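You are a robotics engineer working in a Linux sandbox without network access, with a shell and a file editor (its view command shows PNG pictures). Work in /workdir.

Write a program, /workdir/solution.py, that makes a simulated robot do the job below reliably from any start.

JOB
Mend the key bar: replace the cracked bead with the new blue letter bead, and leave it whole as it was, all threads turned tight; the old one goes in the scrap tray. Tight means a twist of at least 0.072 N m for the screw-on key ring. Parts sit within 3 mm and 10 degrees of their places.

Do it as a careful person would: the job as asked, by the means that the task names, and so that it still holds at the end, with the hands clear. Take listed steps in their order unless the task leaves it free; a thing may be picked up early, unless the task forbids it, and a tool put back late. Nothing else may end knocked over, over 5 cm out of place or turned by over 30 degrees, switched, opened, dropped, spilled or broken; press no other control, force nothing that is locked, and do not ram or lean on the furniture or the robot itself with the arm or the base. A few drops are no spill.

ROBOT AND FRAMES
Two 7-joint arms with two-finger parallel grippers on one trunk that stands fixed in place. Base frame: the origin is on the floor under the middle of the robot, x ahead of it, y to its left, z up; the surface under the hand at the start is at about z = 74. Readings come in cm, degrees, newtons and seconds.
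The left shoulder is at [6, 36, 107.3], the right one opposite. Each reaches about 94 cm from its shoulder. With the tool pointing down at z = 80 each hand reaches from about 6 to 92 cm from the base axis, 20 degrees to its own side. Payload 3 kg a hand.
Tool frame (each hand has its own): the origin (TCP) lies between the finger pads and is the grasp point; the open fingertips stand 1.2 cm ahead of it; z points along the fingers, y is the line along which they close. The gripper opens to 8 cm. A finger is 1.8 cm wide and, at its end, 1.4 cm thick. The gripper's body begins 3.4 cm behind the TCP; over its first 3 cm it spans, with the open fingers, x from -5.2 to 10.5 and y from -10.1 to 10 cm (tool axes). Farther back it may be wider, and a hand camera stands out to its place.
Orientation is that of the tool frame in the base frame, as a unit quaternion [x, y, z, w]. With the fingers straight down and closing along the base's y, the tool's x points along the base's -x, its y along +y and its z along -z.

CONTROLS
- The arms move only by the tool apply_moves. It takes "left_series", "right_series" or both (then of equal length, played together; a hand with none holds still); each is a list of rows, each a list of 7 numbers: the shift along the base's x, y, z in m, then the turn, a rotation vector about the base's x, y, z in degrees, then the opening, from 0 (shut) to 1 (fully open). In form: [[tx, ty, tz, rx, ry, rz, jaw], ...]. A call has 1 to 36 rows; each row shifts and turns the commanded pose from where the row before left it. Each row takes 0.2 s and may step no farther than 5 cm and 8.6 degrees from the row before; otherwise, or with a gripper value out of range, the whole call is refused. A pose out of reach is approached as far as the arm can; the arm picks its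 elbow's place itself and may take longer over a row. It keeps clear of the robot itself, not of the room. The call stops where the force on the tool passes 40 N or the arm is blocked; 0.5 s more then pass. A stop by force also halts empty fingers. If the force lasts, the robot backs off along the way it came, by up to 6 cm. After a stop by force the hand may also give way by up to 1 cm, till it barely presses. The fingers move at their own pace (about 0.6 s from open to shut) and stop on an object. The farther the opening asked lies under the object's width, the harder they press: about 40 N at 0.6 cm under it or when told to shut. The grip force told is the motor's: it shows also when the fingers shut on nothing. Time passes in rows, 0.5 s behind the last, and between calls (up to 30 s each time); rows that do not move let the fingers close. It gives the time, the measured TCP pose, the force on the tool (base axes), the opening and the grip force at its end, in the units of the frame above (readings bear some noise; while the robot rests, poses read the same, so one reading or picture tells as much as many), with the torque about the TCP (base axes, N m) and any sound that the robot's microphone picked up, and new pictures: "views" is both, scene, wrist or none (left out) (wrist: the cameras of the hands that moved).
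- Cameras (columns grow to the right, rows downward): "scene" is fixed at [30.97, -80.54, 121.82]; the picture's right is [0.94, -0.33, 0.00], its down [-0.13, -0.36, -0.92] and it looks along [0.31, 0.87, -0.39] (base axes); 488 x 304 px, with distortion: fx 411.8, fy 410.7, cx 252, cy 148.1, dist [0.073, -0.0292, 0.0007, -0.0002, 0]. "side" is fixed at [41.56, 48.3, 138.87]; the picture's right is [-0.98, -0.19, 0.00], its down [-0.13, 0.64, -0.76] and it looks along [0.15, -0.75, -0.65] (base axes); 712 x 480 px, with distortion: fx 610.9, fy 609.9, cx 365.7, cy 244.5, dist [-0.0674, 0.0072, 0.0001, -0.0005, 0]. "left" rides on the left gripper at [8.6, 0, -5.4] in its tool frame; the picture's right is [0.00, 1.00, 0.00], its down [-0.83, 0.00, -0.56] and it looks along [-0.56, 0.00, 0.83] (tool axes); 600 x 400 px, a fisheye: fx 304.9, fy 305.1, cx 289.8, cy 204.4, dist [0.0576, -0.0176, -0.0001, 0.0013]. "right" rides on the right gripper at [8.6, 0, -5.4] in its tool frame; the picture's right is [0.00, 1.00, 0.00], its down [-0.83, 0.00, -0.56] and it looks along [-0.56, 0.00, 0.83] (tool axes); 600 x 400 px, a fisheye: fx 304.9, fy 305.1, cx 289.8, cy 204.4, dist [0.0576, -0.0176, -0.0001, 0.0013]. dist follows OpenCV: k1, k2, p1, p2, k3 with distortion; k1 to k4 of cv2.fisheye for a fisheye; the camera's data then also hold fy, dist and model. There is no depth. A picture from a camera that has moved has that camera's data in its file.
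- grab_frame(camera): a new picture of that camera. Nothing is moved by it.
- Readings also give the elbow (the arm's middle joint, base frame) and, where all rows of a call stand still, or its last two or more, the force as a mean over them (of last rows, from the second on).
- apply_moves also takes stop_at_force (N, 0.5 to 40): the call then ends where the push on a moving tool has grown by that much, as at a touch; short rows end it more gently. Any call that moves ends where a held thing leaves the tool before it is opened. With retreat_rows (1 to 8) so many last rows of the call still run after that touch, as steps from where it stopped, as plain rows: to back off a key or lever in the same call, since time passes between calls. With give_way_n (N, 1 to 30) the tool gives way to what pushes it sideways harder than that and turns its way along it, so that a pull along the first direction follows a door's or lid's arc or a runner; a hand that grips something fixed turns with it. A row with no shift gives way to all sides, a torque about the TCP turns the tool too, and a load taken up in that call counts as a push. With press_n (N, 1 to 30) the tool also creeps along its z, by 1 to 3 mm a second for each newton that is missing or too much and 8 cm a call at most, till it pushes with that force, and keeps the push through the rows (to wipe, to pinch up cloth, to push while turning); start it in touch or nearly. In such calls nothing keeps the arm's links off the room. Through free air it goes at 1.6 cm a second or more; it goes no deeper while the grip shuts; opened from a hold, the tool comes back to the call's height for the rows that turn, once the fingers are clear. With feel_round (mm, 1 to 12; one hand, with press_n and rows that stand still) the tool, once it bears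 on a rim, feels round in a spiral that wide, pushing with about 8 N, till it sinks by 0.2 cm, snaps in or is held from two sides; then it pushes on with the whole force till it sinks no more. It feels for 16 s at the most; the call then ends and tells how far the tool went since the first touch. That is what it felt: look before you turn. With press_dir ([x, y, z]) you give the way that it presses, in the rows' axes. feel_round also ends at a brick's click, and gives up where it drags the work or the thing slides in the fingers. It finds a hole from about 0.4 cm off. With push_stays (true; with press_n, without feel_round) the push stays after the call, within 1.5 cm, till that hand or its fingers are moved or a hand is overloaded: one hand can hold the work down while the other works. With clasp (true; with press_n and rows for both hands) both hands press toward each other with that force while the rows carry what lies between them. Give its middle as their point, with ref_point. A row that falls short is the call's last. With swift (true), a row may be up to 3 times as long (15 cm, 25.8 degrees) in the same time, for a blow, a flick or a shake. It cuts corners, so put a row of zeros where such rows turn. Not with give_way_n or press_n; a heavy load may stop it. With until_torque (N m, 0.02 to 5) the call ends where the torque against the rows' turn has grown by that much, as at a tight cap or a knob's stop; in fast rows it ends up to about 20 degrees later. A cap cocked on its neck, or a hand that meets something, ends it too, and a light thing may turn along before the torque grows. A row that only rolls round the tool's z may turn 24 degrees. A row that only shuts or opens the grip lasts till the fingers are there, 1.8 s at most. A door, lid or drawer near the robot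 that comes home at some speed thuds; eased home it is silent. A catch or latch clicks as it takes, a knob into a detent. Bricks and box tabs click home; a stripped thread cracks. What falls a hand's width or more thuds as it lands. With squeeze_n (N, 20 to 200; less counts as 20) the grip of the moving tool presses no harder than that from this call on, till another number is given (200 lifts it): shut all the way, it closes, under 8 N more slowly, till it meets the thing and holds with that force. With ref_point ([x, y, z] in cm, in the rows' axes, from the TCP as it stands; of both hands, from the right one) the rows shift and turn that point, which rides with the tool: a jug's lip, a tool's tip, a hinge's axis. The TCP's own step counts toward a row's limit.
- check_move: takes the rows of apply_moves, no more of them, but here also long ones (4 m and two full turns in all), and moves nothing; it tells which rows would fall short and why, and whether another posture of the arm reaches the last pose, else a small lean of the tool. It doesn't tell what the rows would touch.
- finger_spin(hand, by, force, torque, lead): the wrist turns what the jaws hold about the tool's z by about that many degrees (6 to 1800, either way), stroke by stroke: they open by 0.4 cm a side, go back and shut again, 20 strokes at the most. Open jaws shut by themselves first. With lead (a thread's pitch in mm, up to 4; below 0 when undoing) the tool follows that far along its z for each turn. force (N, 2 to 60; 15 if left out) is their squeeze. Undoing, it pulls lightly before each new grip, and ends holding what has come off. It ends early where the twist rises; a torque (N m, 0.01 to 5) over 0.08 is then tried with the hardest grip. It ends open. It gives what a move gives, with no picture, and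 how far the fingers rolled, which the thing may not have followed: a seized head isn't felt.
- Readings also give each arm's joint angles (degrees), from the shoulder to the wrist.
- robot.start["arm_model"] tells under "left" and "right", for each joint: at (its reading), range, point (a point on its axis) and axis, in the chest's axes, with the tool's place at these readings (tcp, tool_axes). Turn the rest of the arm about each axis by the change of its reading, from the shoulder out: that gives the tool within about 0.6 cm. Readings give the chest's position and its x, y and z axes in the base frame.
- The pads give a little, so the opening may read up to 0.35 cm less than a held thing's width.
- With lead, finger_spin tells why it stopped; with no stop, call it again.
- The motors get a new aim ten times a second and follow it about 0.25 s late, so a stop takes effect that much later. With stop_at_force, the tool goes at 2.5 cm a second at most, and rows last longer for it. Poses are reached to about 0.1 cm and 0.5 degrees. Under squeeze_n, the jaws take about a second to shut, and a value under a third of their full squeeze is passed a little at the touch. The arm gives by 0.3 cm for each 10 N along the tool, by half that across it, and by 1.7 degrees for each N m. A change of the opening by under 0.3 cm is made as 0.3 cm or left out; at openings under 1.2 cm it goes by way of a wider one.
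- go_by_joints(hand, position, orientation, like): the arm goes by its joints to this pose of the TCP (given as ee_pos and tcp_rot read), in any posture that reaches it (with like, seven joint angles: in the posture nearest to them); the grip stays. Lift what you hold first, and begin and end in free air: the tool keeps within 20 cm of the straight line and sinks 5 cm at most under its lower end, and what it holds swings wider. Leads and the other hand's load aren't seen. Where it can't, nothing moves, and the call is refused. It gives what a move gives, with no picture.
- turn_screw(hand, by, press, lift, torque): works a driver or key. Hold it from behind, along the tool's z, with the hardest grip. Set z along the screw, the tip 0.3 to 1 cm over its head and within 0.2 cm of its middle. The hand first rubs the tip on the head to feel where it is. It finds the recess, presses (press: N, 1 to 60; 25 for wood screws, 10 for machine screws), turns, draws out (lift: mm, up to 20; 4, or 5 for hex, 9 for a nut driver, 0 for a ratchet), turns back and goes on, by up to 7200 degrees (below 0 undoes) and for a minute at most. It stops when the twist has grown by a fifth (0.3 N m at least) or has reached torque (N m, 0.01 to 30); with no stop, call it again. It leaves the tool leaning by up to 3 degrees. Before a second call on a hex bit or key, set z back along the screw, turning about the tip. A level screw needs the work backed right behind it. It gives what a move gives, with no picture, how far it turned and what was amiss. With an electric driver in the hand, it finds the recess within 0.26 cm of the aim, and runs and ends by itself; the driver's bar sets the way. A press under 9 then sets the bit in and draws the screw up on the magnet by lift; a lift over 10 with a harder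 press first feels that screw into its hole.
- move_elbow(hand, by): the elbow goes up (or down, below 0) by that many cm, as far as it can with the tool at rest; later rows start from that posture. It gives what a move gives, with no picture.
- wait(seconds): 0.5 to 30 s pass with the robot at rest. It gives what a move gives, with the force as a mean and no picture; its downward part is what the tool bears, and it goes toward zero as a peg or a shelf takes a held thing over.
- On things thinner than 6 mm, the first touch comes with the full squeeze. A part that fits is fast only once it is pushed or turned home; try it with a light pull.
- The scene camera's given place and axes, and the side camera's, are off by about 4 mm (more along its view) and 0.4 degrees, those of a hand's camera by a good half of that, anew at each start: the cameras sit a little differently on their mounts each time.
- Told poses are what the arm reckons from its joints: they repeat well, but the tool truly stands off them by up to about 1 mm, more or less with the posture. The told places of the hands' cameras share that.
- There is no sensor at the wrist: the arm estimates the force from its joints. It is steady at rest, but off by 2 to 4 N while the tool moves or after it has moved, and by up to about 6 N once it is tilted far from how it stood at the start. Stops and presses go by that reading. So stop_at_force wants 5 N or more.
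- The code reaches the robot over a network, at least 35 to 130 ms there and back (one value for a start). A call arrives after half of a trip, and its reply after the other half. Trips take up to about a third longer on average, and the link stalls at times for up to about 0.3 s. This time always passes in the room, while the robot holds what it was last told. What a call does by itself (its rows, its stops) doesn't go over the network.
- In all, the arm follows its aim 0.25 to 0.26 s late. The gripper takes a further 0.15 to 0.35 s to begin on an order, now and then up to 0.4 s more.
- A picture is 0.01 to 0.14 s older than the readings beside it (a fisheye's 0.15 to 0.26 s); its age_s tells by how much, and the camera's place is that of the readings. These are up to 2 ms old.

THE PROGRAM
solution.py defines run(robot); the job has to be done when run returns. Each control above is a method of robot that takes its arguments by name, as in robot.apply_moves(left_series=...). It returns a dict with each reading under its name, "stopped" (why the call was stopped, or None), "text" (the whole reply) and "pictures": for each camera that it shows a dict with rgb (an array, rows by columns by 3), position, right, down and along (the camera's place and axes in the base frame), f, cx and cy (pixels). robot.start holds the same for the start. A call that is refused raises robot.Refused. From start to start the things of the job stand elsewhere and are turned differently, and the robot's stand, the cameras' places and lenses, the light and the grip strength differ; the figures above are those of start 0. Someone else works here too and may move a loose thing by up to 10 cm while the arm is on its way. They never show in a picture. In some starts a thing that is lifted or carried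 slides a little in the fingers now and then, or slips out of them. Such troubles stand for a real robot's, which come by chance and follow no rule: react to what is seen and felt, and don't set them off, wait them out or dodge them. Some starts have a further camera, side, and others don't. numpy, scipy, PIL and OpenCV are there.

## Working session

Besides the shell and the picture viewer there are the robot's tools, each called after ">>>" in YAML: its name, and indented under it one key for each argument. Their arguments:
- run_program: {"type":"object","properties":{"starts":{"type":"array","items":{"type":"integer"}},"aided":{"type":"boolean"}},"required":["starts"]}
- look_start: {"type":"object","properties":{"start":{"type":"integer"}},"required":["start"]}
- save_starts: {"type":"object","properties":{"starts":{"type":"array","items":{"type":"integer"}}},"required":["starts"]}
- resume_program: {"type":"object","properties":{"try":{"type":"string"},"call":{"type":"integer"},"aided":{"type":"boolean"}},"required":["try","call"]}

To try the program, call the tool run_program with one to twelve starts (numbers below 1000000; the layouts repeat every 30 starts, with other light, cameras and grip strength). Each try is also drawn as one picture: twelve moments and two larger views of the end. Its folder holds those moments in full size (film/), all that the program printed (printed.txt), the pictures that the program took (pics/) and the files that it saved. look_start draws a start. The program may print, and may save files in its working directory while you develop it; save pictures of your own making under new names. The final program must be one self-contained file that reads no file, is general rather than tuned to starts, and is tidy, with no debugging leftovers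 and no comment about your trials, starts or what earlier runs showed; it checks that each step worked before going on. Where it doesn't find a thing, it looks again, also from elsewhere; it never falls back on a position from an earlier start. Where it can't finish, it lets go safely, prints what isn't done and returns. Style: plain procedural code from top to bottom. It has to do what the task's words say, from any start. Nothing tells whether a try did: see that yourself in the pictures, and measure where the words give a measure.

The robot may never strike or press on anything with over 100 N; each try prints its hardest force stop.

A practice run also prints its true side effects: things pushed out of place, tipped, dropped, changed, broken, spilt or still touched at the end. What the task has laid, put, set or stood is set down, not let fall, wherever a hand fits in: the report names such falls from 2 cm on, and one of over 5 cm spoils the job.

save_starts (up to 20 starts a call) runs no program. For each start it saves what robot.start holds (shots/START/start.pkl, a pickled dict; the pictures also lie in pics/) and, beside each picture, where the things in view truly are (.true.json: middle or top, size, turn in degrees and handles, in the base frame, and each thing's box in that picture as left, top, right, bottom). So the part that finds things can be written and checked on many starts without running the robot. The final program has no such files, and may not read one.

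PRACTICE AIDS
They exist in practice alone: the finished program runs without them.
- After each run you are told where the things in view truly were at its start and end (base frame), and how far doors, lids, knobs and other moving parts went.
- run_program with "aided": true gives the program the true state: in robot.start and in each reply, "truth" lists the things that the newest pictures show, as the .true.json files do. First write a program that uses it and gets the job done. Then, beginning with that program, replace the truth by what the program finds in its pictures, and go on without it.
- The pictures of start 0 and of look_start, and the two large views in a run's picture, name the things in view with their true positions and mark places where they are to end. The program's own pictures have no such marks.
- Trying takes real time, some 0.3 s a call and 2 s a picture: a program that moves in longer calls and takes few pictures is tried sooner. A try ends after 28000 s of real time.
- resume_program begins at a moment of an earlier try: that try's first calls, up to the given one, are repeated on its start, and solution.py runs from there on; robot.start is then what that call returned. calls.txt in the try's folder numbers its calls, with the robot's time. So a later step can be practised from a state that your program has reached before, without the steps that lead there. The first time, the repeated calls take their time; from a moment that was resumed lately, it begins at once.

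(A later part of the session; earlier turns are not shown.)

>>> run_program:
  starts: [311,363,366,371,374,376,377,393,396,341,314,306]
  aided: true

```text
start 311: the program ran to its end; ended at 749 s after 527 calls; force stops 0; side effects: none; picture: runs/062_start311/film.png
truly, at the start (base frame, cm): flower bead middle [73.5, -6.5, 77.6], turned -90.0 degrees; letter bead middle [73.5, -6.5, 78.8], turned -90.0 degrees; letter bead middle [73.5, -6.5, 80.2], turned -90.0 degrees; letter bead middle [73.5, -6.5, 81.6], turned -90.0 degrees; letter bead middle [87.1, -0.8, 74.7], turned -139.0 degrees; letter bead middle [73.5, -6.5, 84.4], turned -90.0 degrees; star bead middle [73.6, -6.5, 85.5], turned -90.0 degrees; screw-on key ring middle [73.5, -6.6, 88.0], turned -90.0 degrees; cracked bead middle [73.5, -6.5, 83.0], turned -90.0 degrees; scrap tray top [71.5, 13.5, 74.4], turned -90.0 degrees; spare bead middle [70.5, -19.6, 75.6], turned -89.0 degrees; spare bead middle [70.5, -28.8, 75.6], turned -86.0 degrees; felt bead board middle [70.5, -26.5, 74.5], turned -90.0 degrees; scrap tray middle [71.5, 13.5, 75.1], turned -90.0 degrees; capsule cup middle [60.5, -44.0, 75.3], turned -90.0 degrees; capsule cup middle [70.0, -44.0, 75.3], turned -90.0 degrees
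truly, at the end (base frame, cm): bead bar middle [73.5, -6.6, 81.0], turned -89.0 degrees; flower bead middle [73.5, -6.6, 77.6], turned -89.0 degrees; letter bead middle [73.5, -6.6, 78.8], turned -89.0 degrees; letter bead middle [73.5, -6.6, 80.2], turned -89.0 degrees; letter bead middle [73.5, -6.6, 81.6], turned -89.0 degrees; letter bead middle [73.5, -6.6, 83.0], turned 0.0 degrees; letter bead middle [73.5, -6.6, 84.4], turned -91.0 degrees; star bead middle [73.6, -6.6, 85.5], turned -93.0 degrees; screw-on key ring middle [73.5, -6.6, 88.0], turned -90.0 degrees; cracked bead middle [71.6, 13.6, 75.1], turned 180.0 degrees; scrap tray top [71.5, 13.5, 74.4], turned -90.0 degrees; capsule cup middle [60.5, -44.0, 75.3], turned -90.0 degrees; capsule cup middle [59.5, -52.5, 75.3], turned -90.0 degrees
The key bar is mended.

start 363: the program ran to its end; ended at 852 s after 603 calls; force stops 0; side effects: none; picture: runs/062_start363/film.png
truly, at the start (base frame, cm): flower bead middle [78.5, -6.5, 77.6], turned -90.0 degrees; letter bead middle [78.5, -6.5, 78.8], turned -90.0 degrees; letter bead middle [78.5, -6.5, 80.2], turned -90.0 degrees; letter bead middle [78.5, -6.5, 81.6], turned -90.0 degrees; letter bead middle [87.9, -7.5, 74.7], turned -20.0 degrees; letter bead middle [78.5, -6.5, 84.4], turned -90.0 degrees; star bead middle [78.6, -6.5, 85.5], turned -90.0 degrees; screw-on key ring middle [78.5, -6.6, 88.0], turned -90.0 degrees; cracked bead middle [78.5, -6.5, 83.0], turned -90.0 degrees; scrap tray top [75.2, 2.6, 74.4], turned 38.0 degrees; capsule cup middle [65.5, -44.0, 75.3], turned -90.0 degrees; spare bead middle [75.5, -28.8, 75.6], turned -86.0 degrees; scrap tray middle [75.2, 2.6, 75.1], turned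 38.0 degrees; capsule cup middle [64.5, -52.5, 75.3], turned -90.0 degrees; capsule cup middle [75.0, -44.0, 75.3], turned -90.0 degrees; felt bead board middle [75.5, -26.5, 74.5], turned -90.0 degrees
truly, at the end (base frame, cm): bead bar middle [78.5, -6.5, 81.0], turned -90.0 degrees; flower bead middle [78.5, -6.5, 77.6], turned -90.0 degrees; letter bead middle [78.5, -6.5, 78.8], turned -90.0 degrees; letter bead middle [78.6, -6.5, 80.2], turned -90.0 degrees; letter bead middle [78.6, -6.5, 81.6], turned -90.0 degrees; letter bead middle [78.5, -6.5, 83.0], turned 91.0 degrees; letter bead middle [78.5, -6.5, 84.4], turned -89.0 degrees; star bead middle [78.6, -6.5, 85.5], turned -85.0 degrees; screw-on key ring middle [78.5, -6.4, 88.0], turned 63.0 degrees; cracked bead middle [75.0, 2.7, 75.1], turned 145.0 degrees; scrap tray top [75.2, 2.6, 74.4], turned 38.0 degrees; capsule cup middle [65.5, -44.0, 75.3], turned -90.0 degrees; capsule cup middle [64.5, -52.5, 75.3], turned -90.0 degrees
The key bar is mended.

start 366: the program ran to its end; ended at 837 s after 587 calls; force stops 0; side effects: none; picture: runs/062_start366/film.png
truly, at the start (base frame, cm): flower bead middle [78.5, -6.5, 77.6], turned -90.0 degrees; letter bead middle [78.5, -6.5, 78.8], turned -90.0 degrees; letter bead middle [78.5, -6.5, 80.2], turned -90.0 degrees; letter bead middle [78.5, -6.5, 81.6], turned -90.0 degrees; letter bead middle [90.8, -15.8, 74.7], turned -104.0 degrees; letter bead middle [78.5, -6.5, 84.4], turned -90.0 degrees; star bead middle [78.6, -6.5, 85.5], turned -90.0 degrees; screw-on key ring middle [78.5, -6.6, 88.0], turned -90.0 degrees; cracked bead middle [78.5, -6.5, 83.0], turned -90.0 degrees; scrap tray top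 [85.3, -1.1, 74.4], turned 98.0 degrees; capsule cup middle [65.5, -44.0, 75.3], turned -90.0 degrees; spare bead middle [75.5, -28.8, 75.6], turned -86.0 degrees; capsule cup middle [64.5, -52.5, 75.3], turned -90.0 degrees; capsule cup middle [75.0, -44.0, 75.3], turned -90.0 degrees; felt bead board middle [75.5, -26.5, 74.5], turned -90.0 degrees; spare bead middle [75.5, -19.6, 75.6], turned -89.0 degrees
truly, at the end (base frame, cm): bead bar middle [78.5, -6.6, 81.0], turned -90.0 degrees; flower bead middle [78.5, -6.5, 77.6], turned -90.0 degrees; letter bead middle [78.5, -6.5, 78.8], turned -90.0 degrees; letter bead middle [78.5, -6.5, 80.2], turned -90.0 degrees; letter bead middle [78.5, -6.5, 81.6], turned -90.0 degrees; letter bead middle [78.5, -6.5, 83.0], turned 0.0 degrees; letter bead middle [78.5, -6.5, 84.4], turned -89.0 degrees; star bead middle [78.6, -6.5, 85.5], turned -89.0 degrees; screw-on key ring middle [78.5, -6.6, 88.0], turned -117.0 degrees; cracked bead middle [85.5, 0.3, 75.1], turned 125.0 degrees; scrap tray top [85.3, -1.1, 74.4], turned 98.0 degrees; capsule cup middle [65.5, -44.0, 75.3], turned -90.0 degrees; capsule cup middle [64.5, -52.5, 75.3], turned -90.0 degrees
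The key bar is mended.

start 371: the program ran to its end; ended at 781 s after 565 calls; force stops 0; side effects: none; picture: runs/062_start371/film.png
truly, at the start (base frame, cm): bead bar middle [73.5, -6.5, 81.0], turned -90.0 degrees; flower bead middle [73.5, -6.5, 77.6], turned -90.0 degrees; letter bead middle [73.5, -6.5, 78.8], turned -90.0 degrees; letter bead middle [73.5, -6.5, 80.2], turned -90.0 degrees; letter bead middle [73.5, -6.5, 81.6], turned -90.0 degrees; letter bead middle [87.1, -0.8, 74.7], turned -139.0 degrees; letter bead middle [73.5, -6.5, 84.4], turned -90.0 degrees; star bead middle [73.6, -6.5, 85.5], turned -90.0 degrees; screw-on key ring middle [73.5, -6.6, 88.0], turned -90.0 degrees; cracked bead middle [73.5, -6.5, 83.0], turned -90.0 degrees; scrap tray top [71.5, 13.5, 74.4], turned -90.0 degrees; capsule cup middle [60.5, -44.0, 75.3], turned -90.0 degrees; spare bead middle [70.5, -28.8, 75.6], turned -86.0 degrees; capsule cup middle [70.0, -44.0, 75.3], turned -90.0 degrees; felt bead board middle [70.5, -26.5, 74.5], turned -90.0 degrees; capsule cup middle [59.5, -52.5, 75.3], turned -90.0 degrees
truly, at the end (base frame, cm): bead bar middle [73.5, -6.6, 81.0], turned -90.0 degrees; flower bead middle [73.5, -6.5, 77.6], turned -93.0 degrees; letter bead middle [73.5, -6.5, 78.8], turned -93.0 degrees; letter bead middle [73.5, -6.5, 80.2], turned -93.0 degrees; letter bead middle [73.5, -6.5, 81.6], turned -93.0 degrees; letter bead middle [73.5, -6.6, 83.0], turned -91.0 degrees; letter bead middle [73.5, -6.6, 84.4], turned -91.0 degrees; star bead middle [73.7, -6.6, 85.5], turned -93.0 degrees; screw-on key ring middle [73.5, -6.6, 88.0], turned -92.0 degrees; cracked bead middle [71.4, 13.6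, 75.1], turned 180.0 degrees; scrap tray top [71.5, 13.5, 74.4], turned -90.0 degrees; capsule cup middle [60.5, -44.0, 75.3], turned -90.0 degrees; capsule cup middle [59.5, -52.5, 75.3], turned -90.0 degrees
The key bar is mended.

start 374: the program ran to its end; ended at 800 s after 553 calls; force stops 0; side effects: none; picture: runs/062_start374/film.png
truly, at the start (base frame, cm): bead bar middle [73.5, -1.5, 81.0], turned -90.0 degrees; flower bead middle [73.5, -1.5, 77.6], turned -90.0 degrees; letter bead middle [73.5, -1.5, 78.8], turned -90.0 degrees; letter bead middle [73.5, -1.5, 80.2], turned -90.0 degrees; letter bead middle [73.5, -1.5, 81.6], turned -90.0 degrees; letter bead middle [83.3, 3.5, 74.7], turned -137.0 degrees; letter bead middle [73.5, -1.5, 84.4], turned -90.0 degrees; star bead middle [73.6, -1.5, 85.5], turned -90.0 degrees; screw-on key ring middle [73.5, -1.6, 88.0], turned -90.0 degrees; cracked bead middle [73.5, -1.5, 83.0], turned -90.0 degrees; scrap tray top [71.5, 18.5, 74.4], turned -90.0 degrees; spare bead middle [70.5, -23.8, 75.6], turned -86.0 degrees; spare bead middle [70.5, -14.6, 75.6], turned -89.0 degrees; felt bead board middle [70.5, -21.5, 74.5], turned -90.0 degrees; capsule cup middle [60.5, -39.0, 75.3], turned -90.0 degrees; scrap tray middle [71.5, 18.5, 75.1], turned -90.0 degrees
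truly, at the end (base frame, cm): bead bar middle [73.5, -1.5, 81.0], turned -89.0 degrees; flower bead middle [73.5, -1.6, 77.6], turned -91.0 degrees; letter bead middle [73.5, -1.6, 78.8], turned -91.0 degrees; letter bead middle [73.5, -1.6, 80.2], turned -91.0 degrees; letter bead middle [73.5, -1.6, 81.6], turned -91.0 degrees; letter bead middle [73.4, -1.6, 83.0], turned 0.0 degrees; letter bead middle [73.4, -1.6, 84.4], turned -90.0 degrees; star bead middle [73.7, -1.5, 85.5], turned -85.0 degrees; screw-on key ring middle [73.5, -1.6, 88.0], turned -96.0 degrees; cracked bead middle [71.6, 18.4, 75.1], turned -165.0 degrees; scrap tray top [71.5, 18.5, 74.4], turned -90.0 degrees; capsule cup middle [60.5, -39.0, 75.3], turned -90.0 degrees; capsule cup middle [59.5, -47.5, 75.3], turned -90.0 degrees; capsule cup middle [70.0, -39.0, 75.3], turned -90.0 degrees
The key bar is mended.

start 376: the program ran to its end; ended at 742 s after 540 calls; force stops 0; side effects: none; picture: runs/062_start376/film.png
truly, at the start (base frame, cm): bead bar middle [68.5, -6.5, 81.0], turned -90.0 degrees; flower bead middle [68.5, -6.5, 77.6], turned -90.0 degrees; letter bead middle [68.5, -6.5, 78.8], turned -90.0 degrees; letter bead middle [68.5, -6.5, 80.2], turned -90.0 degrees; letter bead middle [68.5, -6.5, 81.6], turned -90.0 degrees; letter bead middle [73.7, -4.0, 74.7], turned 67.0 degrees; letter bead middle [68.5, -6.5, 84.4], turned -90.0 degrees; star bead middle [68.6, -6.5, 85.5], turned -90.0 degrees; screw-on key ring middle [68.5, -6.6, 88.0], turned -90.0 degrees; cracked bead middle [68.5, -6.5, 83.0], turned -90.0 degrees; scrap tray top [66.5, 13.5, 74.4], turned -90.0 degrees; spare bead middle [65.5, -28.8, 75.6], turned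 -86.0 degrees; capsule cup middle [55.5, -44.0, 75.3], turned -90.0 degrees; scrap tray middle [66.5, 13.5, 75.1], turned -90.0 degrees; spare bead middle [65.5, -19.6, 75.6], turned -89.0 degrees; felt bead board middle [65.5, -26.5, 74.5], turned -90.0 degrees
truly, at the end (base frame, cm): bead bar middle [68.5, -6.6, 81.0], turned -89.0 degrees; flower bead middle [68.5, -6.6, 77.6], turned -89.0 degrees; letter bead middle [68.5, -6.6, 78.8], turned -89.0 degrees; letter bead middle [68.5, -6.6, 80.2], turned -89.0 degrees; letter bead middle [68.5, -6.6, 81.6], turned -89.0 degrees; letter bead middle [68.5, -6.6, 83.0], turned 180.0 degrees; letter bead middle [68.5, -6.6, 84.4], turned -91.0 degrees; star bead middle [68.7, -6.5, 85.5], turned -89.0 degrees; screw-on key ring middle [68.5, -6.6, 88.0], turned -93.0 degrees; cracked bead middle [66.2, 13.6, 75.1], turned 180.0 degrees; scrap tray top [66.5, 13.5, 74.4], turned -90.0 degrees; capsule cup middle [55.5, -44.0, 75.3], turned -90.0 degrees; capsule cup middle [54.5, -52.5, 75.3], turned -90.0 degrees; spare bead middle [65.5, -28.8, 75.6], turned -86.0 degrees; capsule cup middle [65.0, -44.0, 75.3], turned -90.0 degrees; felt bead board middle [65.5, -26.5, 74.5], turned -90.0 degrees
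The key bar is mended.

start 377: the program ran to its end; ended at 683 s after 499 calls; force stops 0; side effects: none; picture: runs/062_start377/film.png
truly, at the start (base frame, cm): bead bar middle [58.5, -11.5, 81.0], turned -90.0 degrees; flower bead middle [58.5, -11.5, 77.6], turned -90.0 degrees; letter bead middle [58.5, -11.5, 78.8], turned -90.0 degrees; letter bead middle [58.5, -11.5, 80.2], turned -90.0 degrees; letter bead middle [58.5, -11.5, 81.6], turned -90.0 degrees; letter bead middle [58.1, -18.6, 74.7], turned 171.0 degrees; letter bead middle [58.5, -11.5, 84.4], turned -90.0 degrees; star bead middle [58.6, -11.5, 85.5], turned -90.0 degrees; screw-on key ring middle [58.5, -11.6, 88.0], turned -90.0 degrees; cracked bead middle [58.5, -11.5, 83.0], turned -90.0 degrees; scrap tray top [56.5, 8.5, 74.4], turned -90.0 degrees; suede tassel middle [99.9, 30.0, 104.5], turned -86.0 degrees; scrap tray middle [56.5, 8.5, 75.1], turned -90.0 degrees; spare bead middle [55.5, -33.8, 75.6], turned -86.0 degrees; spare bead middle [55.5, -24.6, 75.6], turned -89.0 degrees; felt bead board middle [55.5, -31.5, 74.5], turned -90.0 degrees
truly, at the end (base frame, cm): bead bar middle [58.5, -11.5, 81.0], turned -91.0 degrees; flower bead middle [58.5, -11.6, 77.6], turned -90.0 degrees; letter bead middle [58.5, -11.6, 78.8], turned -90.0 degrees; letter bead middle [58.5, -11.6, 80.2], turned -90.0 degrees; letter bead middle [58.5, -11.6, 81.6], turned -90.0 degrees; letter bead middle [58.5, -11.5, 83.0], turned 90.0 degrees; letter bead middle [58.5, -11.6, 84.4], turned -90.0 degrees; star bead middle [58.6, -11.6, 85.5], turned -91.0 degrees; screw-on key ring middle [58.5, -11.6, 88.0], turned -103.0 degrees; cracked bead middle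 [56.5, 8.1, 75.1], turned -180.0 degrees; scrap tray top [56.5, 8.5, 74.4], turned -90.0 degrees; spare bead middle [55.5, -33.8, 75.6], turned -86.0 degrees; capsule cup middle [45.5, -49.0, 75.3], turned -90.0 degrees; felt bead board middle [55.5, -31.5, 74.5], turned -90.0 degrees; spare bead middle [55.5, -24.6, 75.6], turned -89.0 degrees; capsule cup middle [55.0, -49.0, 75.3], turned -90.0 degrees
The key bar is mended.

start 393: the program ran to its end; ended at 761 s after 503 calls; force stops 0; side effects: none; picture: runs/062_start393/film.png
truly, at the start (base frame, cm): bead bar middle [78.5, -6.5, 81.0], turned -90.0 degrees; flower bead middle [78.5, -6.5, 77.6], turned -90.0 degrees; letter bead middle [78.5, -6.5, 78.8], turned -90.0 degrees; letter bead middle [78.5, -6.5, 80.2], turned -90.0 degrees; letter bead middle [78.5, -6.5, 81.6], turned -90.0 degrees; letter bead middle [87.9, -7.6, 74.7], turned -20.0 degrees; letter bead middle [78.5, -6.5, 84.4], turned -90.0 degrees; star bead middle [78.6, -6.5, 85.5], turned -90.0 degrees; screw-on key ring middle [78.5, -6.6, 88.0], turned -90.0 degrees; cracked bead middle [78.5, -6.5, 83.0], turned -90.0 degrees; scrap tray top [75.2, 2.6, 74.4], turned 38.0 degrees; capsule cup middle [65.5, -44.0, 75.3], turned -90.0 degrees; spare bead middle [75.5, -28.8, 75.6], turned -86.0 degrees; spare bead middle [75.5, -19.6, 75.6], turned -89.0 degrees; felt bead board middle [75.5, -26.5, 74.5], turned -90.0 degrees; capsule cup middle [64.5, -52.5, 75.3], turned -90.0 degrees
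truly, at the end (base frame, cm): bead bar middle [78.5, -6.5, 81.0], turned -91.0 degrees; flower bead middle [78.5, -6.5, 77.6], turned -89.0 degrees; letter bead middle [78.5, -6.5, 78.8], turned -90.0 degrees; letter bead middle [78.5, -6.5, 80.2], turned -90.0 degrees; letter bead middle [78.5, -6.5, 81.6], turned -90.0 degrees; letter bead middle [78.5, -6.5, 83.0], turned 90.0 degrees; letter bead middle [78.5, -6.5, 84.4], turned -90.0 degrees; star bead middle [78.6, -6.5, 85.5], turned -88.0 degrees; screw-on key ring middle [78.5, -6.6, 88.0], turned -92.0 degrees; cracked bead middle [75.0, 2.5, 75.1], turned 160.0 degrees; scrap tray top [75.2, 2.6, 74.4], turned 38.0 degrees; capsule cup middle [65.5, -44.0, 75.3], turned -90.0 degrees; capsule cup middle [64.5, -52.5, 75.3], turned -90.0 degrees
The key bar is mended.

start 396: the program ran to its end; ended at 797 s after 554 calls; force stops 0; side effects: none; picture: runs/062_start396/film.png
truly, at the start (base frame, cm): bead bar middle [78.5, -6.5, 81.0], turned -90.0 degrees; flower bead middle [78.5, -6.5, 77.6], turned -90.0 degrees; letter bead middle [78.5, -6.5, 78.8], turned -90.0 degrees; letter bead middle [78.5, -6.5, 80.2], turned -90.0 degrees; letter bead middle [78.5, -6.5, 81.6], turned -90.0 degrees; letter bead middle [90.8, -15.8, 74.7], turned -104.0 degrees; letter bead middle [78.5, -6.5, 84.4], turned -90.0 degrees; star bead middle [78.6, -6.5, 85.5], turned -90.0 degrees; screw-on key ring middle [78.5, -6.6, 88.0], turned -90.0 degrees; cracked bead middle [78.5, -6.5, 83.0], turned -90.0 degrees; scrap tray top [85.3, -1.1, 74.4], turned 98.0 degrees; capsule cup middle [65.5, -44.0, 75.3], turned -90.0 degrees; spare bead middle [75.5, -28.8, 75.6], turned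 -86.0 degrees; felt bead board middle [75.5, -26.5, 74.5], turned -90.0 degrees; capsule cup middle [75.0, -44.0, 75.3], turned -90.0 degrees; spare bead middle [75.5, -19.6, 75.6], turned -89.0 degrees
truly, at the end (base frame, cm): bead bar middle [78.5, -6.5, 81.0], turned -90.0 degrees; flower bead middle [78.5, -6.5, 77.6], turned -91.0 degrees; letter bead middle [78.5, -6.5, 78.8], turned -91.0 degrees; letter bead middle [78.5, -6.5, 80.2], turned -91.0 degrees; letter bead middle [78.6, -6.5, 81.6], turned -91.0 degrees; letter bead middle [78.6, -6.5, 83.0], turned 0.0 degrees; letter bead middle [78.6, -6.5, 84.4], turned -91.0 degrees; star bead middle [78.7, -6.5, 85.5], turned -91.0 degrees; screw-on key ring middle [78.5, -6.5, 88.0], turned -92.0 degrees; cracked bead middle [85.2, -0.1, 75.1], turned 130.0 degrees; scrap tray top [85.3, -1.1, 74.4], turned 98.0 degrees; capsule cup middle [65.5, -44.0, 75.3], turned -90.0 degrees; capsule cup middle [64.5, -52.5, 75.3], turned -90.0 degrees
The key bar is mended.

start 341: the program ran to its end; ended at 906 s after 630 calls; force stops 0; side effects: none; picture: runs/062_start341/film.png
truly, at the start (base frame, cm): bead bar middle [73.5, -6.5, 81.0], turned -90.0 degrees; flower bead middle [73.5, -6.5, 77.6], turned -90.0 degrees; letter bead middle [73.5, -6.5, 78.8], turned -90.0 degrees; letter bead middle [73.5, -6.5, 80.2], turned -90.0 degrees; letter bead middle [73.5, -6.5, 81.6], turned -90.0 degrees; letter bead middle [87.1, -0.8, 74.7], turned -139.0 degrees; letter bead middle [73.5, -6.5, 84.4], turned -90.0 degrees; star bead middle [73.6, -6.5, 85.5], turned -90.0 degrees; screw-on key ring middle [73.5, -6.6, 88.0], turned -90.0 degrees; cracked bead middle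 [73.5, -6.5, 83.0], turned -90.0 degrees; scrap tray top [71.5, 13.5, 74.4], turned -90.0 degrees; spare bead middle [70.5, -28.8, 75.6], turned -86.0 degrees; spare bead middle [70.5, -19.6, 75.6], turned -89.0 degrees; capsule cup middle [60.5, -44.0, 75.3], turned -90.0 degrees; felt bead board middle [70.5, -26.5, 74.5], turned -90.0 degrees; capsule cup middle [70.0, -44.0, 75.3], turned -90.0 degrees
truly, at the end (base frame, cm): bead bar middle [73.5, -6.6, 81.0], turned -89.0 degrees; flower bead middle [73.4, -6.5, 77.6], turned -87.0 degrees; letter bead middle [73.4, -6.5, 78.8], turned -87.0 degrees; letter bead middle [73.4, -6.5, 80.2], turned -87.0 degrees; letter bead middle [73.4, -6.5, 81.6], turned -87.0 degrees; letter bead middle [73.5, -6.5, 83.0], turned 0.0 degrees; letter bead middle [73.5, -6.5, 84.4], turned -90.0 degrees; star bead middle [73.7, -6.5, 85.5], turned -89.0 degrees; screw-on key ring middle [73.5, -6.6, 88.0], turned -90.0 degrees; cracked bead middle [71.5, 13.4, 75.1], turned 180.0 degrees; scrap tray top [71.5, 13.5, 74.4], turned -90.0 degrees; capsule cup middle [60.5, -44.0, 75.3], turned -90.0 degrees; capsule cup middle [59.5, -52.5, 75.3], turned -90.0 degrees
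The key bar is mended.

start 314: the program ran to its end; ended at 671 s after 491 calls; force stops 0; side effects: none; picture: runs/062_start314/film.png
truly, at the start (base frame, cm): bead bar middle [73.5, -1.5, 81.0], turned -90.0 degrees; flower bead middle [73.5, -1.5, 77.6], turned -90.0 degrees; letter bead middle [73.5, -1.5, 78.8], turned -90.0 degrees; letter bead middle [73.5, -1.5, 80.2], turned -90.0 degrees; letter bead middle [73.5, -1.5, 81.6], turned -90.0 degrees; letter bead middle [83.3, 3.5, 74.7], turned -137.0 degrees; letter bead middle [73.5, -1.5, 84.4], turned -90.0 degrees; star bead middle [73.6, -1.5, 85.5], turned -90.0 degrees; screw-on key ring middle [73.5, -1.6, 88.0], turned -90.0 degrees; cracked bead middle [73.5, -1.5, 83.0], turned -90.0 degrees; scrap tray top [71.5, 18.5, 74.4], turned -90.0 degrees; scrap tray middle [71.5, 18.5, 75.1], turned -90.0 degrees; capsule cup middle [60.5, -39.0, 75.3], turned -90.0 degrees; spare bead middle [70.5, -23.8, 75.6], turned -86.0 degrees; spare bead middle [70.5, -14.6, 75.6], turned -89.0 degrees; felt bead board middle [70.5, -21.5, 74.5], turned -90.0 degrees
truly, at the end (base frame, cm): bead bar middle [73.5, -1.5, 81.0], turned -91.0 degrees; flower bead middle [73.5, -1.4, 77.6], turned -91.0 degrees; letter bead middle [73.5, -1.5, 78.8], turned -91.0 degrees; letter bead middle [73.5, -1.5, 80.2], turned -91.0 degrees; letter bead middle [73.5, -1.5, 81.6], turned -91.0 degrees; letter bead middle [73.5, -1.5, 83.0], turned -91.0 degrees; letter bead middle [73.5, -1.5, 84.4], turned -91.0 degrees; star bead middle [73.7, -1.5, 85.5], turned -87.0 degrees; screw-on key ring middle [73.5, -1.5, 88.0], turned -90.0 degrees; cracked bead middle [71.0, 18.5,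 75.1], turned -150.0 degrees; scrap tray top [71.5, 18.5, 74.4], turned -90.0 degrees; capsule cup middle [60.5, -39.0, 75.3], turned -90.0 degrees; capsule cup middle [59.5, -47.5, 75.3], turned -90.0 degrees; capsule cup middle [70.0, -39.0, 75.3], turned -90.0 degrees
The key bar is mended.

start 306: the program ran to its end; ended at 746 s after 539 calls; force stops 0; side effects: none; picture: runs/062_start306/film.png
truly, at the start (base frame, cm): flower bead middle [78.5, -6.5, 77.6], turned -90.0 degrees; letter bead middle [78.5, -6.5, 78.8], turned -90.0 degrees; letter bead middle [78.5, -6.5, 80.2], turned -90.0 degrees; letter bead middle [78.5, -6.5, 81.6], turned -90.0 degrees; letter bead middle [90.8, -15.8, 74.7], turned -104.0 degrees; letter bead middle [78.5, -6.5, 84.4], turned -90.0 degrees; star bead middle [78.6, -6.5, 85.5], turned -90.0 degrees; screw-on key ring middle [78.5, -6.6, 88.0], turned -90.0 degrees; cracked bead middle [78.5, -6.5, 83.0], turned -90.0 degrees; scrap tray top [85.3, -1.1, 74.4], turned 98.0 degrees; capsule cup middle [65.5, -44.0, 75.3], turned -90.0 degrees; spare bead middle [75.5, -28.8, 75.6], turned -86.0 degrees
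truly, at the end (base frame, cm): bead bar middle [78.5, -6.5, 81.0], turned -91.0 degrees; flower bead middle [78.5, -6.5, 77.6], turned -89.0 degrees; letter bead middle [78.5, -6.5, 78.8], turned -90.0 degrees; letter bead middle [78.5, -6.5, 80.2], turned -90.0 degrees; letter bead middle [78.5, -6.5, 81.6], turned -90.0 degrees; letter bead middle [78.5, -6.5, 83.0], turned 0.0 degrees; letter bead middle [78.5, -6.6, 84.4], turned -91.0 degrees; star bead middle [78.7, -6.5, 85.5], turned -89.0 degrees; screw-on key ring middle [78.5, -6.5, 88.0], turned -88.0 degrees; cracked bead middle [85.4, 0.1, 75.1], turned 130.0 degrees; scrap tray top [85.3, -1.1, 74.4], turned 98.0 degrees; capsule cup middle [65.5, -44.0, 75.3], turned -90.0 degrees; capsule cup middle [64.5, -52.5, 75.3], turned -90.0 degrees
The key bar is mended.
```

```bash
cd /workdir; N=8 python3 dig.py 062
```

```text
062_start306  off2160 spin12@115 spin13@104 pr90/1.37 END b-91 f-89 l-90 l-90 l-90 l0 l-91 s-89 s-88 746s | The key bar is mended.
     [226s#179] nochoice 0 30 15435
     [285s#228] choice 0 5.0 [ 84.54 1.07 76.01 -50. -30. ] 2.1 0.6
     [327s#258] choice 0 2.7 [ 90.33 -15.71 75.73 -2.52 -28. ] 3.0 [0. 0. 1.17] 0.1
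     [336s#264] gripped new 0.0 25.9 0.01 HELD [ 1.13 -9.36 -1.74] yaw-105.0 tilt0
     [336s#265] LOST new [ 90.27 -15.74 75.74] HELD [ 1.13 -9.36 -1.74] yaw-105.0 tilt0
062_start311  off2160 spin12@122 spin13@102 pr90/1.38 END b-89 f-89 l-89 l-89 l-89 l0 l-91 s-93 s-90 748s | The key bar is mended.
     [182s#144] setting star 1.61 [-2.4, 0.5, -1.1] HELD [-0.23 -0.48 -2.97] yaw-87.0 tilt0
     [182s#145] LOST star [61.63 -1.02 76.97] HELD [-0.23 -0.48 -2.97] yaw-87.0 tilt0
     [280s#227] nochoice 2 12 4158
     [304s#244] choice 0 5.2 [ 86.58 -0.4 75.75 -216.83 41. ] 3.0 [0. 0. 1.39] 0.0
     [346s#263] === BY JOINTS [ 41.98 35.99 109.97] [-4.3, -35.0, 3.8, 147.7, 2.5, 67.5, -2.4]
062_start314  off2160 spin12@119 spin13@102 pr90/1.38 END b-91 f-91 l-91 l-91 l-91 l-91 l-91 s-87 s-90 671s | The key bar is mended.
     [259s#213] choice 0 4.6 [ 82.86 2.69 75.73 53.38 -28. ] 3.0 [-0.5 0. 1.43] 0.4
062_start341  off2160 spin12@122 spin13@102 pr90/1.37 ps106/2.24 pr80/1.37 END b-89 f-87 l-87 l-87 l-87 l0 l-90 s-89 s-90 906s | The key bar is mended.
     [176s#138] setting star 3.22 [0.8, 1.4, 0.8] HELD [-0.11 0.55 -4.58] yaw-88.0 tilt0
     [176s#139] LOST star [ 61.51 -12.05 78.58] HELD [-0.11 0.55 -4.58] yaw-88.0 tilt0
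     [269s#213] nochoice 0 12 4158
     [294s#230] choice 0 5.6 [ 86.47 -0.38 75.75 -214.1 41. ] 3.0 [0. 0. 1.39] 0.0
     [335s#249] === BY JOINTS [ 42.01 35.97 110.02] [-12.0, -35.8, 10.6, 147.7, 6.7, 67.6, -5.9]
     [500s#391] STOP the held thing left the tool; the comm ['heard: thud'] [71.73, -4.59, 89.5] [-1.2, 1.2, -0.6]
     [502s#393] LOST ring [71.73 -4.57 89.51] HELD [ -9.13 12.17 -16.21] yaw-90.0 tilt98 STAR-86.0 RED-87.0 BAR z75.2 yaw-87.0 tilt0
     [559s#433] choice 0 3.0 [ 61.7 7.6 75.58 180.74 48. ] 4.2 [-0.6 0. 0.86] -38 0.0
062_start363  off2160 spin12@134 spin13@42 pr89/1.38 END b-90 f-90 l-90 l-90 l-90 l91 l-89 s-85 s63 852s | The key bar is mended.
     [144s#118] STOP the held thing left the tool; the comma ['heard: thud'] [70.86, -9.96, 83.39] [0.0, -0.4, -0.8]
     [145s#120] LOST ring [70.86 -9.97 83.39] HELD [ 5.54 5.57 -8.99] yaw24.0 tilt128
     [145s#121] setting ring 7.77 [0.4, 0.1, 0.1] HELD [ 5.54 5.57 -8.99] yaw24.0 tilt128
     [164s#135] fit toppled [ 76.18 -4.46 75.62 127.37] 3.5 ERR [ -0.22 -0.06 1.22 103.37] tilt128
     [272s#222] nochoice 0 12 4158
     [295s#238] nochoice 0 30 4158
     [295s#238] nochoice 0 60 19278
     [312s#246] nochoice 0 30 4158
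062_start366  off2160 spin12@138 spin13@41 pr86/1.38 END b-90 f-90 l-90 l-90 l-90 l0 l-89 s-89 s-117 836s | The key bar is mended.
     [245s#186] nochoice 0 30 15435
     [312s#239] choice 0 3.8 [ 84.85 1.14 76.01 -55. -30. ] 2.1 0.0
     [358s#269] choice 0 2.7 [ 90.31 -15.72 75.73 -1.71 -28. ] 3.0 [0. 0. 1.17] 0.1
062_start371  off2160 spin12@123 spin13@101 pr90/1.38 ps100/2.26 pr80/1.36 END b-90 f-93 l-93 l-93 l-93 l-91t179 l-91 s-93 s-92 781s | The key bar is mended.
     [251s#200] nochoice 0 12 4158
     [273s#217] choice 0 5.6 [ 86.6 -0.37 75.75 -214.3 41. ] 3.0 [0. 0. 1.39] 0.0
     [292s#225] gripped new 0.0 22.4 0.0 HELD [-6.51 -2.1 -1.75] yaw-142.0 tilt0
     [292s#226] LOST new [86.61 -0.4 75.75] HELD [-6.51 -2.1 -1.75] yaw-142.0 tilt0
     [303s#233] choice 0 3.6 [ 80.1 -2.01 75.73 -71.71 -28. ] 3.0 [0. 0. 1.17] 0.1
     [320s#244] setting new 3.45 [-1.3, 0.4, 0.2]
     [320s#245] LOST new [62.5 8.92 79.18]
     [384s#297] SLID aim new 0 0  [ 0.09 -0.08 -1.51] yaw-87.0 tilt180 BA
062_start374  off2160 spin12@114 spin13@99 pr88/1.41 ps96/2.27 pr80/1.41 END b-89 f-91 l-91 l-91 l-91 l0 l-90 s-85 s-96 799s | The key bar is mended.
     [280s#217] nochoice 0 12 4158
     [304s#234] choice 0 3.6 [ 82.97 3.38 75.71 -155.95 23. ] 3.0 [0. 0. 1.09] 0.0
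062_start376  off2160 spin12@110 spin13@101 pr90/1.36 END b-89 f-89 l-89 l-89 l-89 l180t180 l-91 s-89 s-93 742s | The key bar is mended.
     [274s#220] nochoice 0 7 20
     [318s#258] choice 0 2.7 [ 79.52 -24.08 75.65 -80.39 44. ] 2.8200000000000003 0.6
     [366s#296] SLID aim new 0 0  [-0.07 0.05 -1.45] yaw-178.0 tilt180 BA
062_start377  off2160 spin12@110 spin13@100 pr91/1.38 END b-91 f-90 l-90 l-90 l-90 l90 l-90 s-91 s-103 682s | The key bar is mended.
     [3s#2] === BY JOINTS [ 42.01 35.99 110. ] [1.3, -35.0, -1.2, 147.8, -0.7, 67.3, 0.5]
062_start393  off2160 spin12@115 spin13@100 pr90/1.38 END b-91 f-89 l-90 l-90 l-90 l90 l-90 s-88 s-92 761s | The key bar is mended.
     [277s#206] nochoice 0 12 4158
     [300s#222] nochoice 0 30 4158
     [300s#222] nochoice 0 60 19278
     [318s#230] nochoice 0 30 4158
     [318s#231] choice 0 2.8 [ 88.01 -10.05 75.71 7.18 -24. ] 8.0 [0. 2.5 1.11] 0.0
062_start396  off2160 spin12@127 spin13@115 pr89/1.38 END b-90 f-91 l-91 l-91 l-91 l0 l-91 s-91 s-92 796s | The key bar is mended.
     [244s#185] nochoice 0 30 15435
     [312s#236] choice 0 5.0 [ 84.46 0.93 76.01 -50. -30. ] 2.1 0.6
     [357s#267] choice 1 2.7 [ 90.25 -15.82 75.73 -1.49 -28. ] 3.0 [0. 0. 1.17] 0.1
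```

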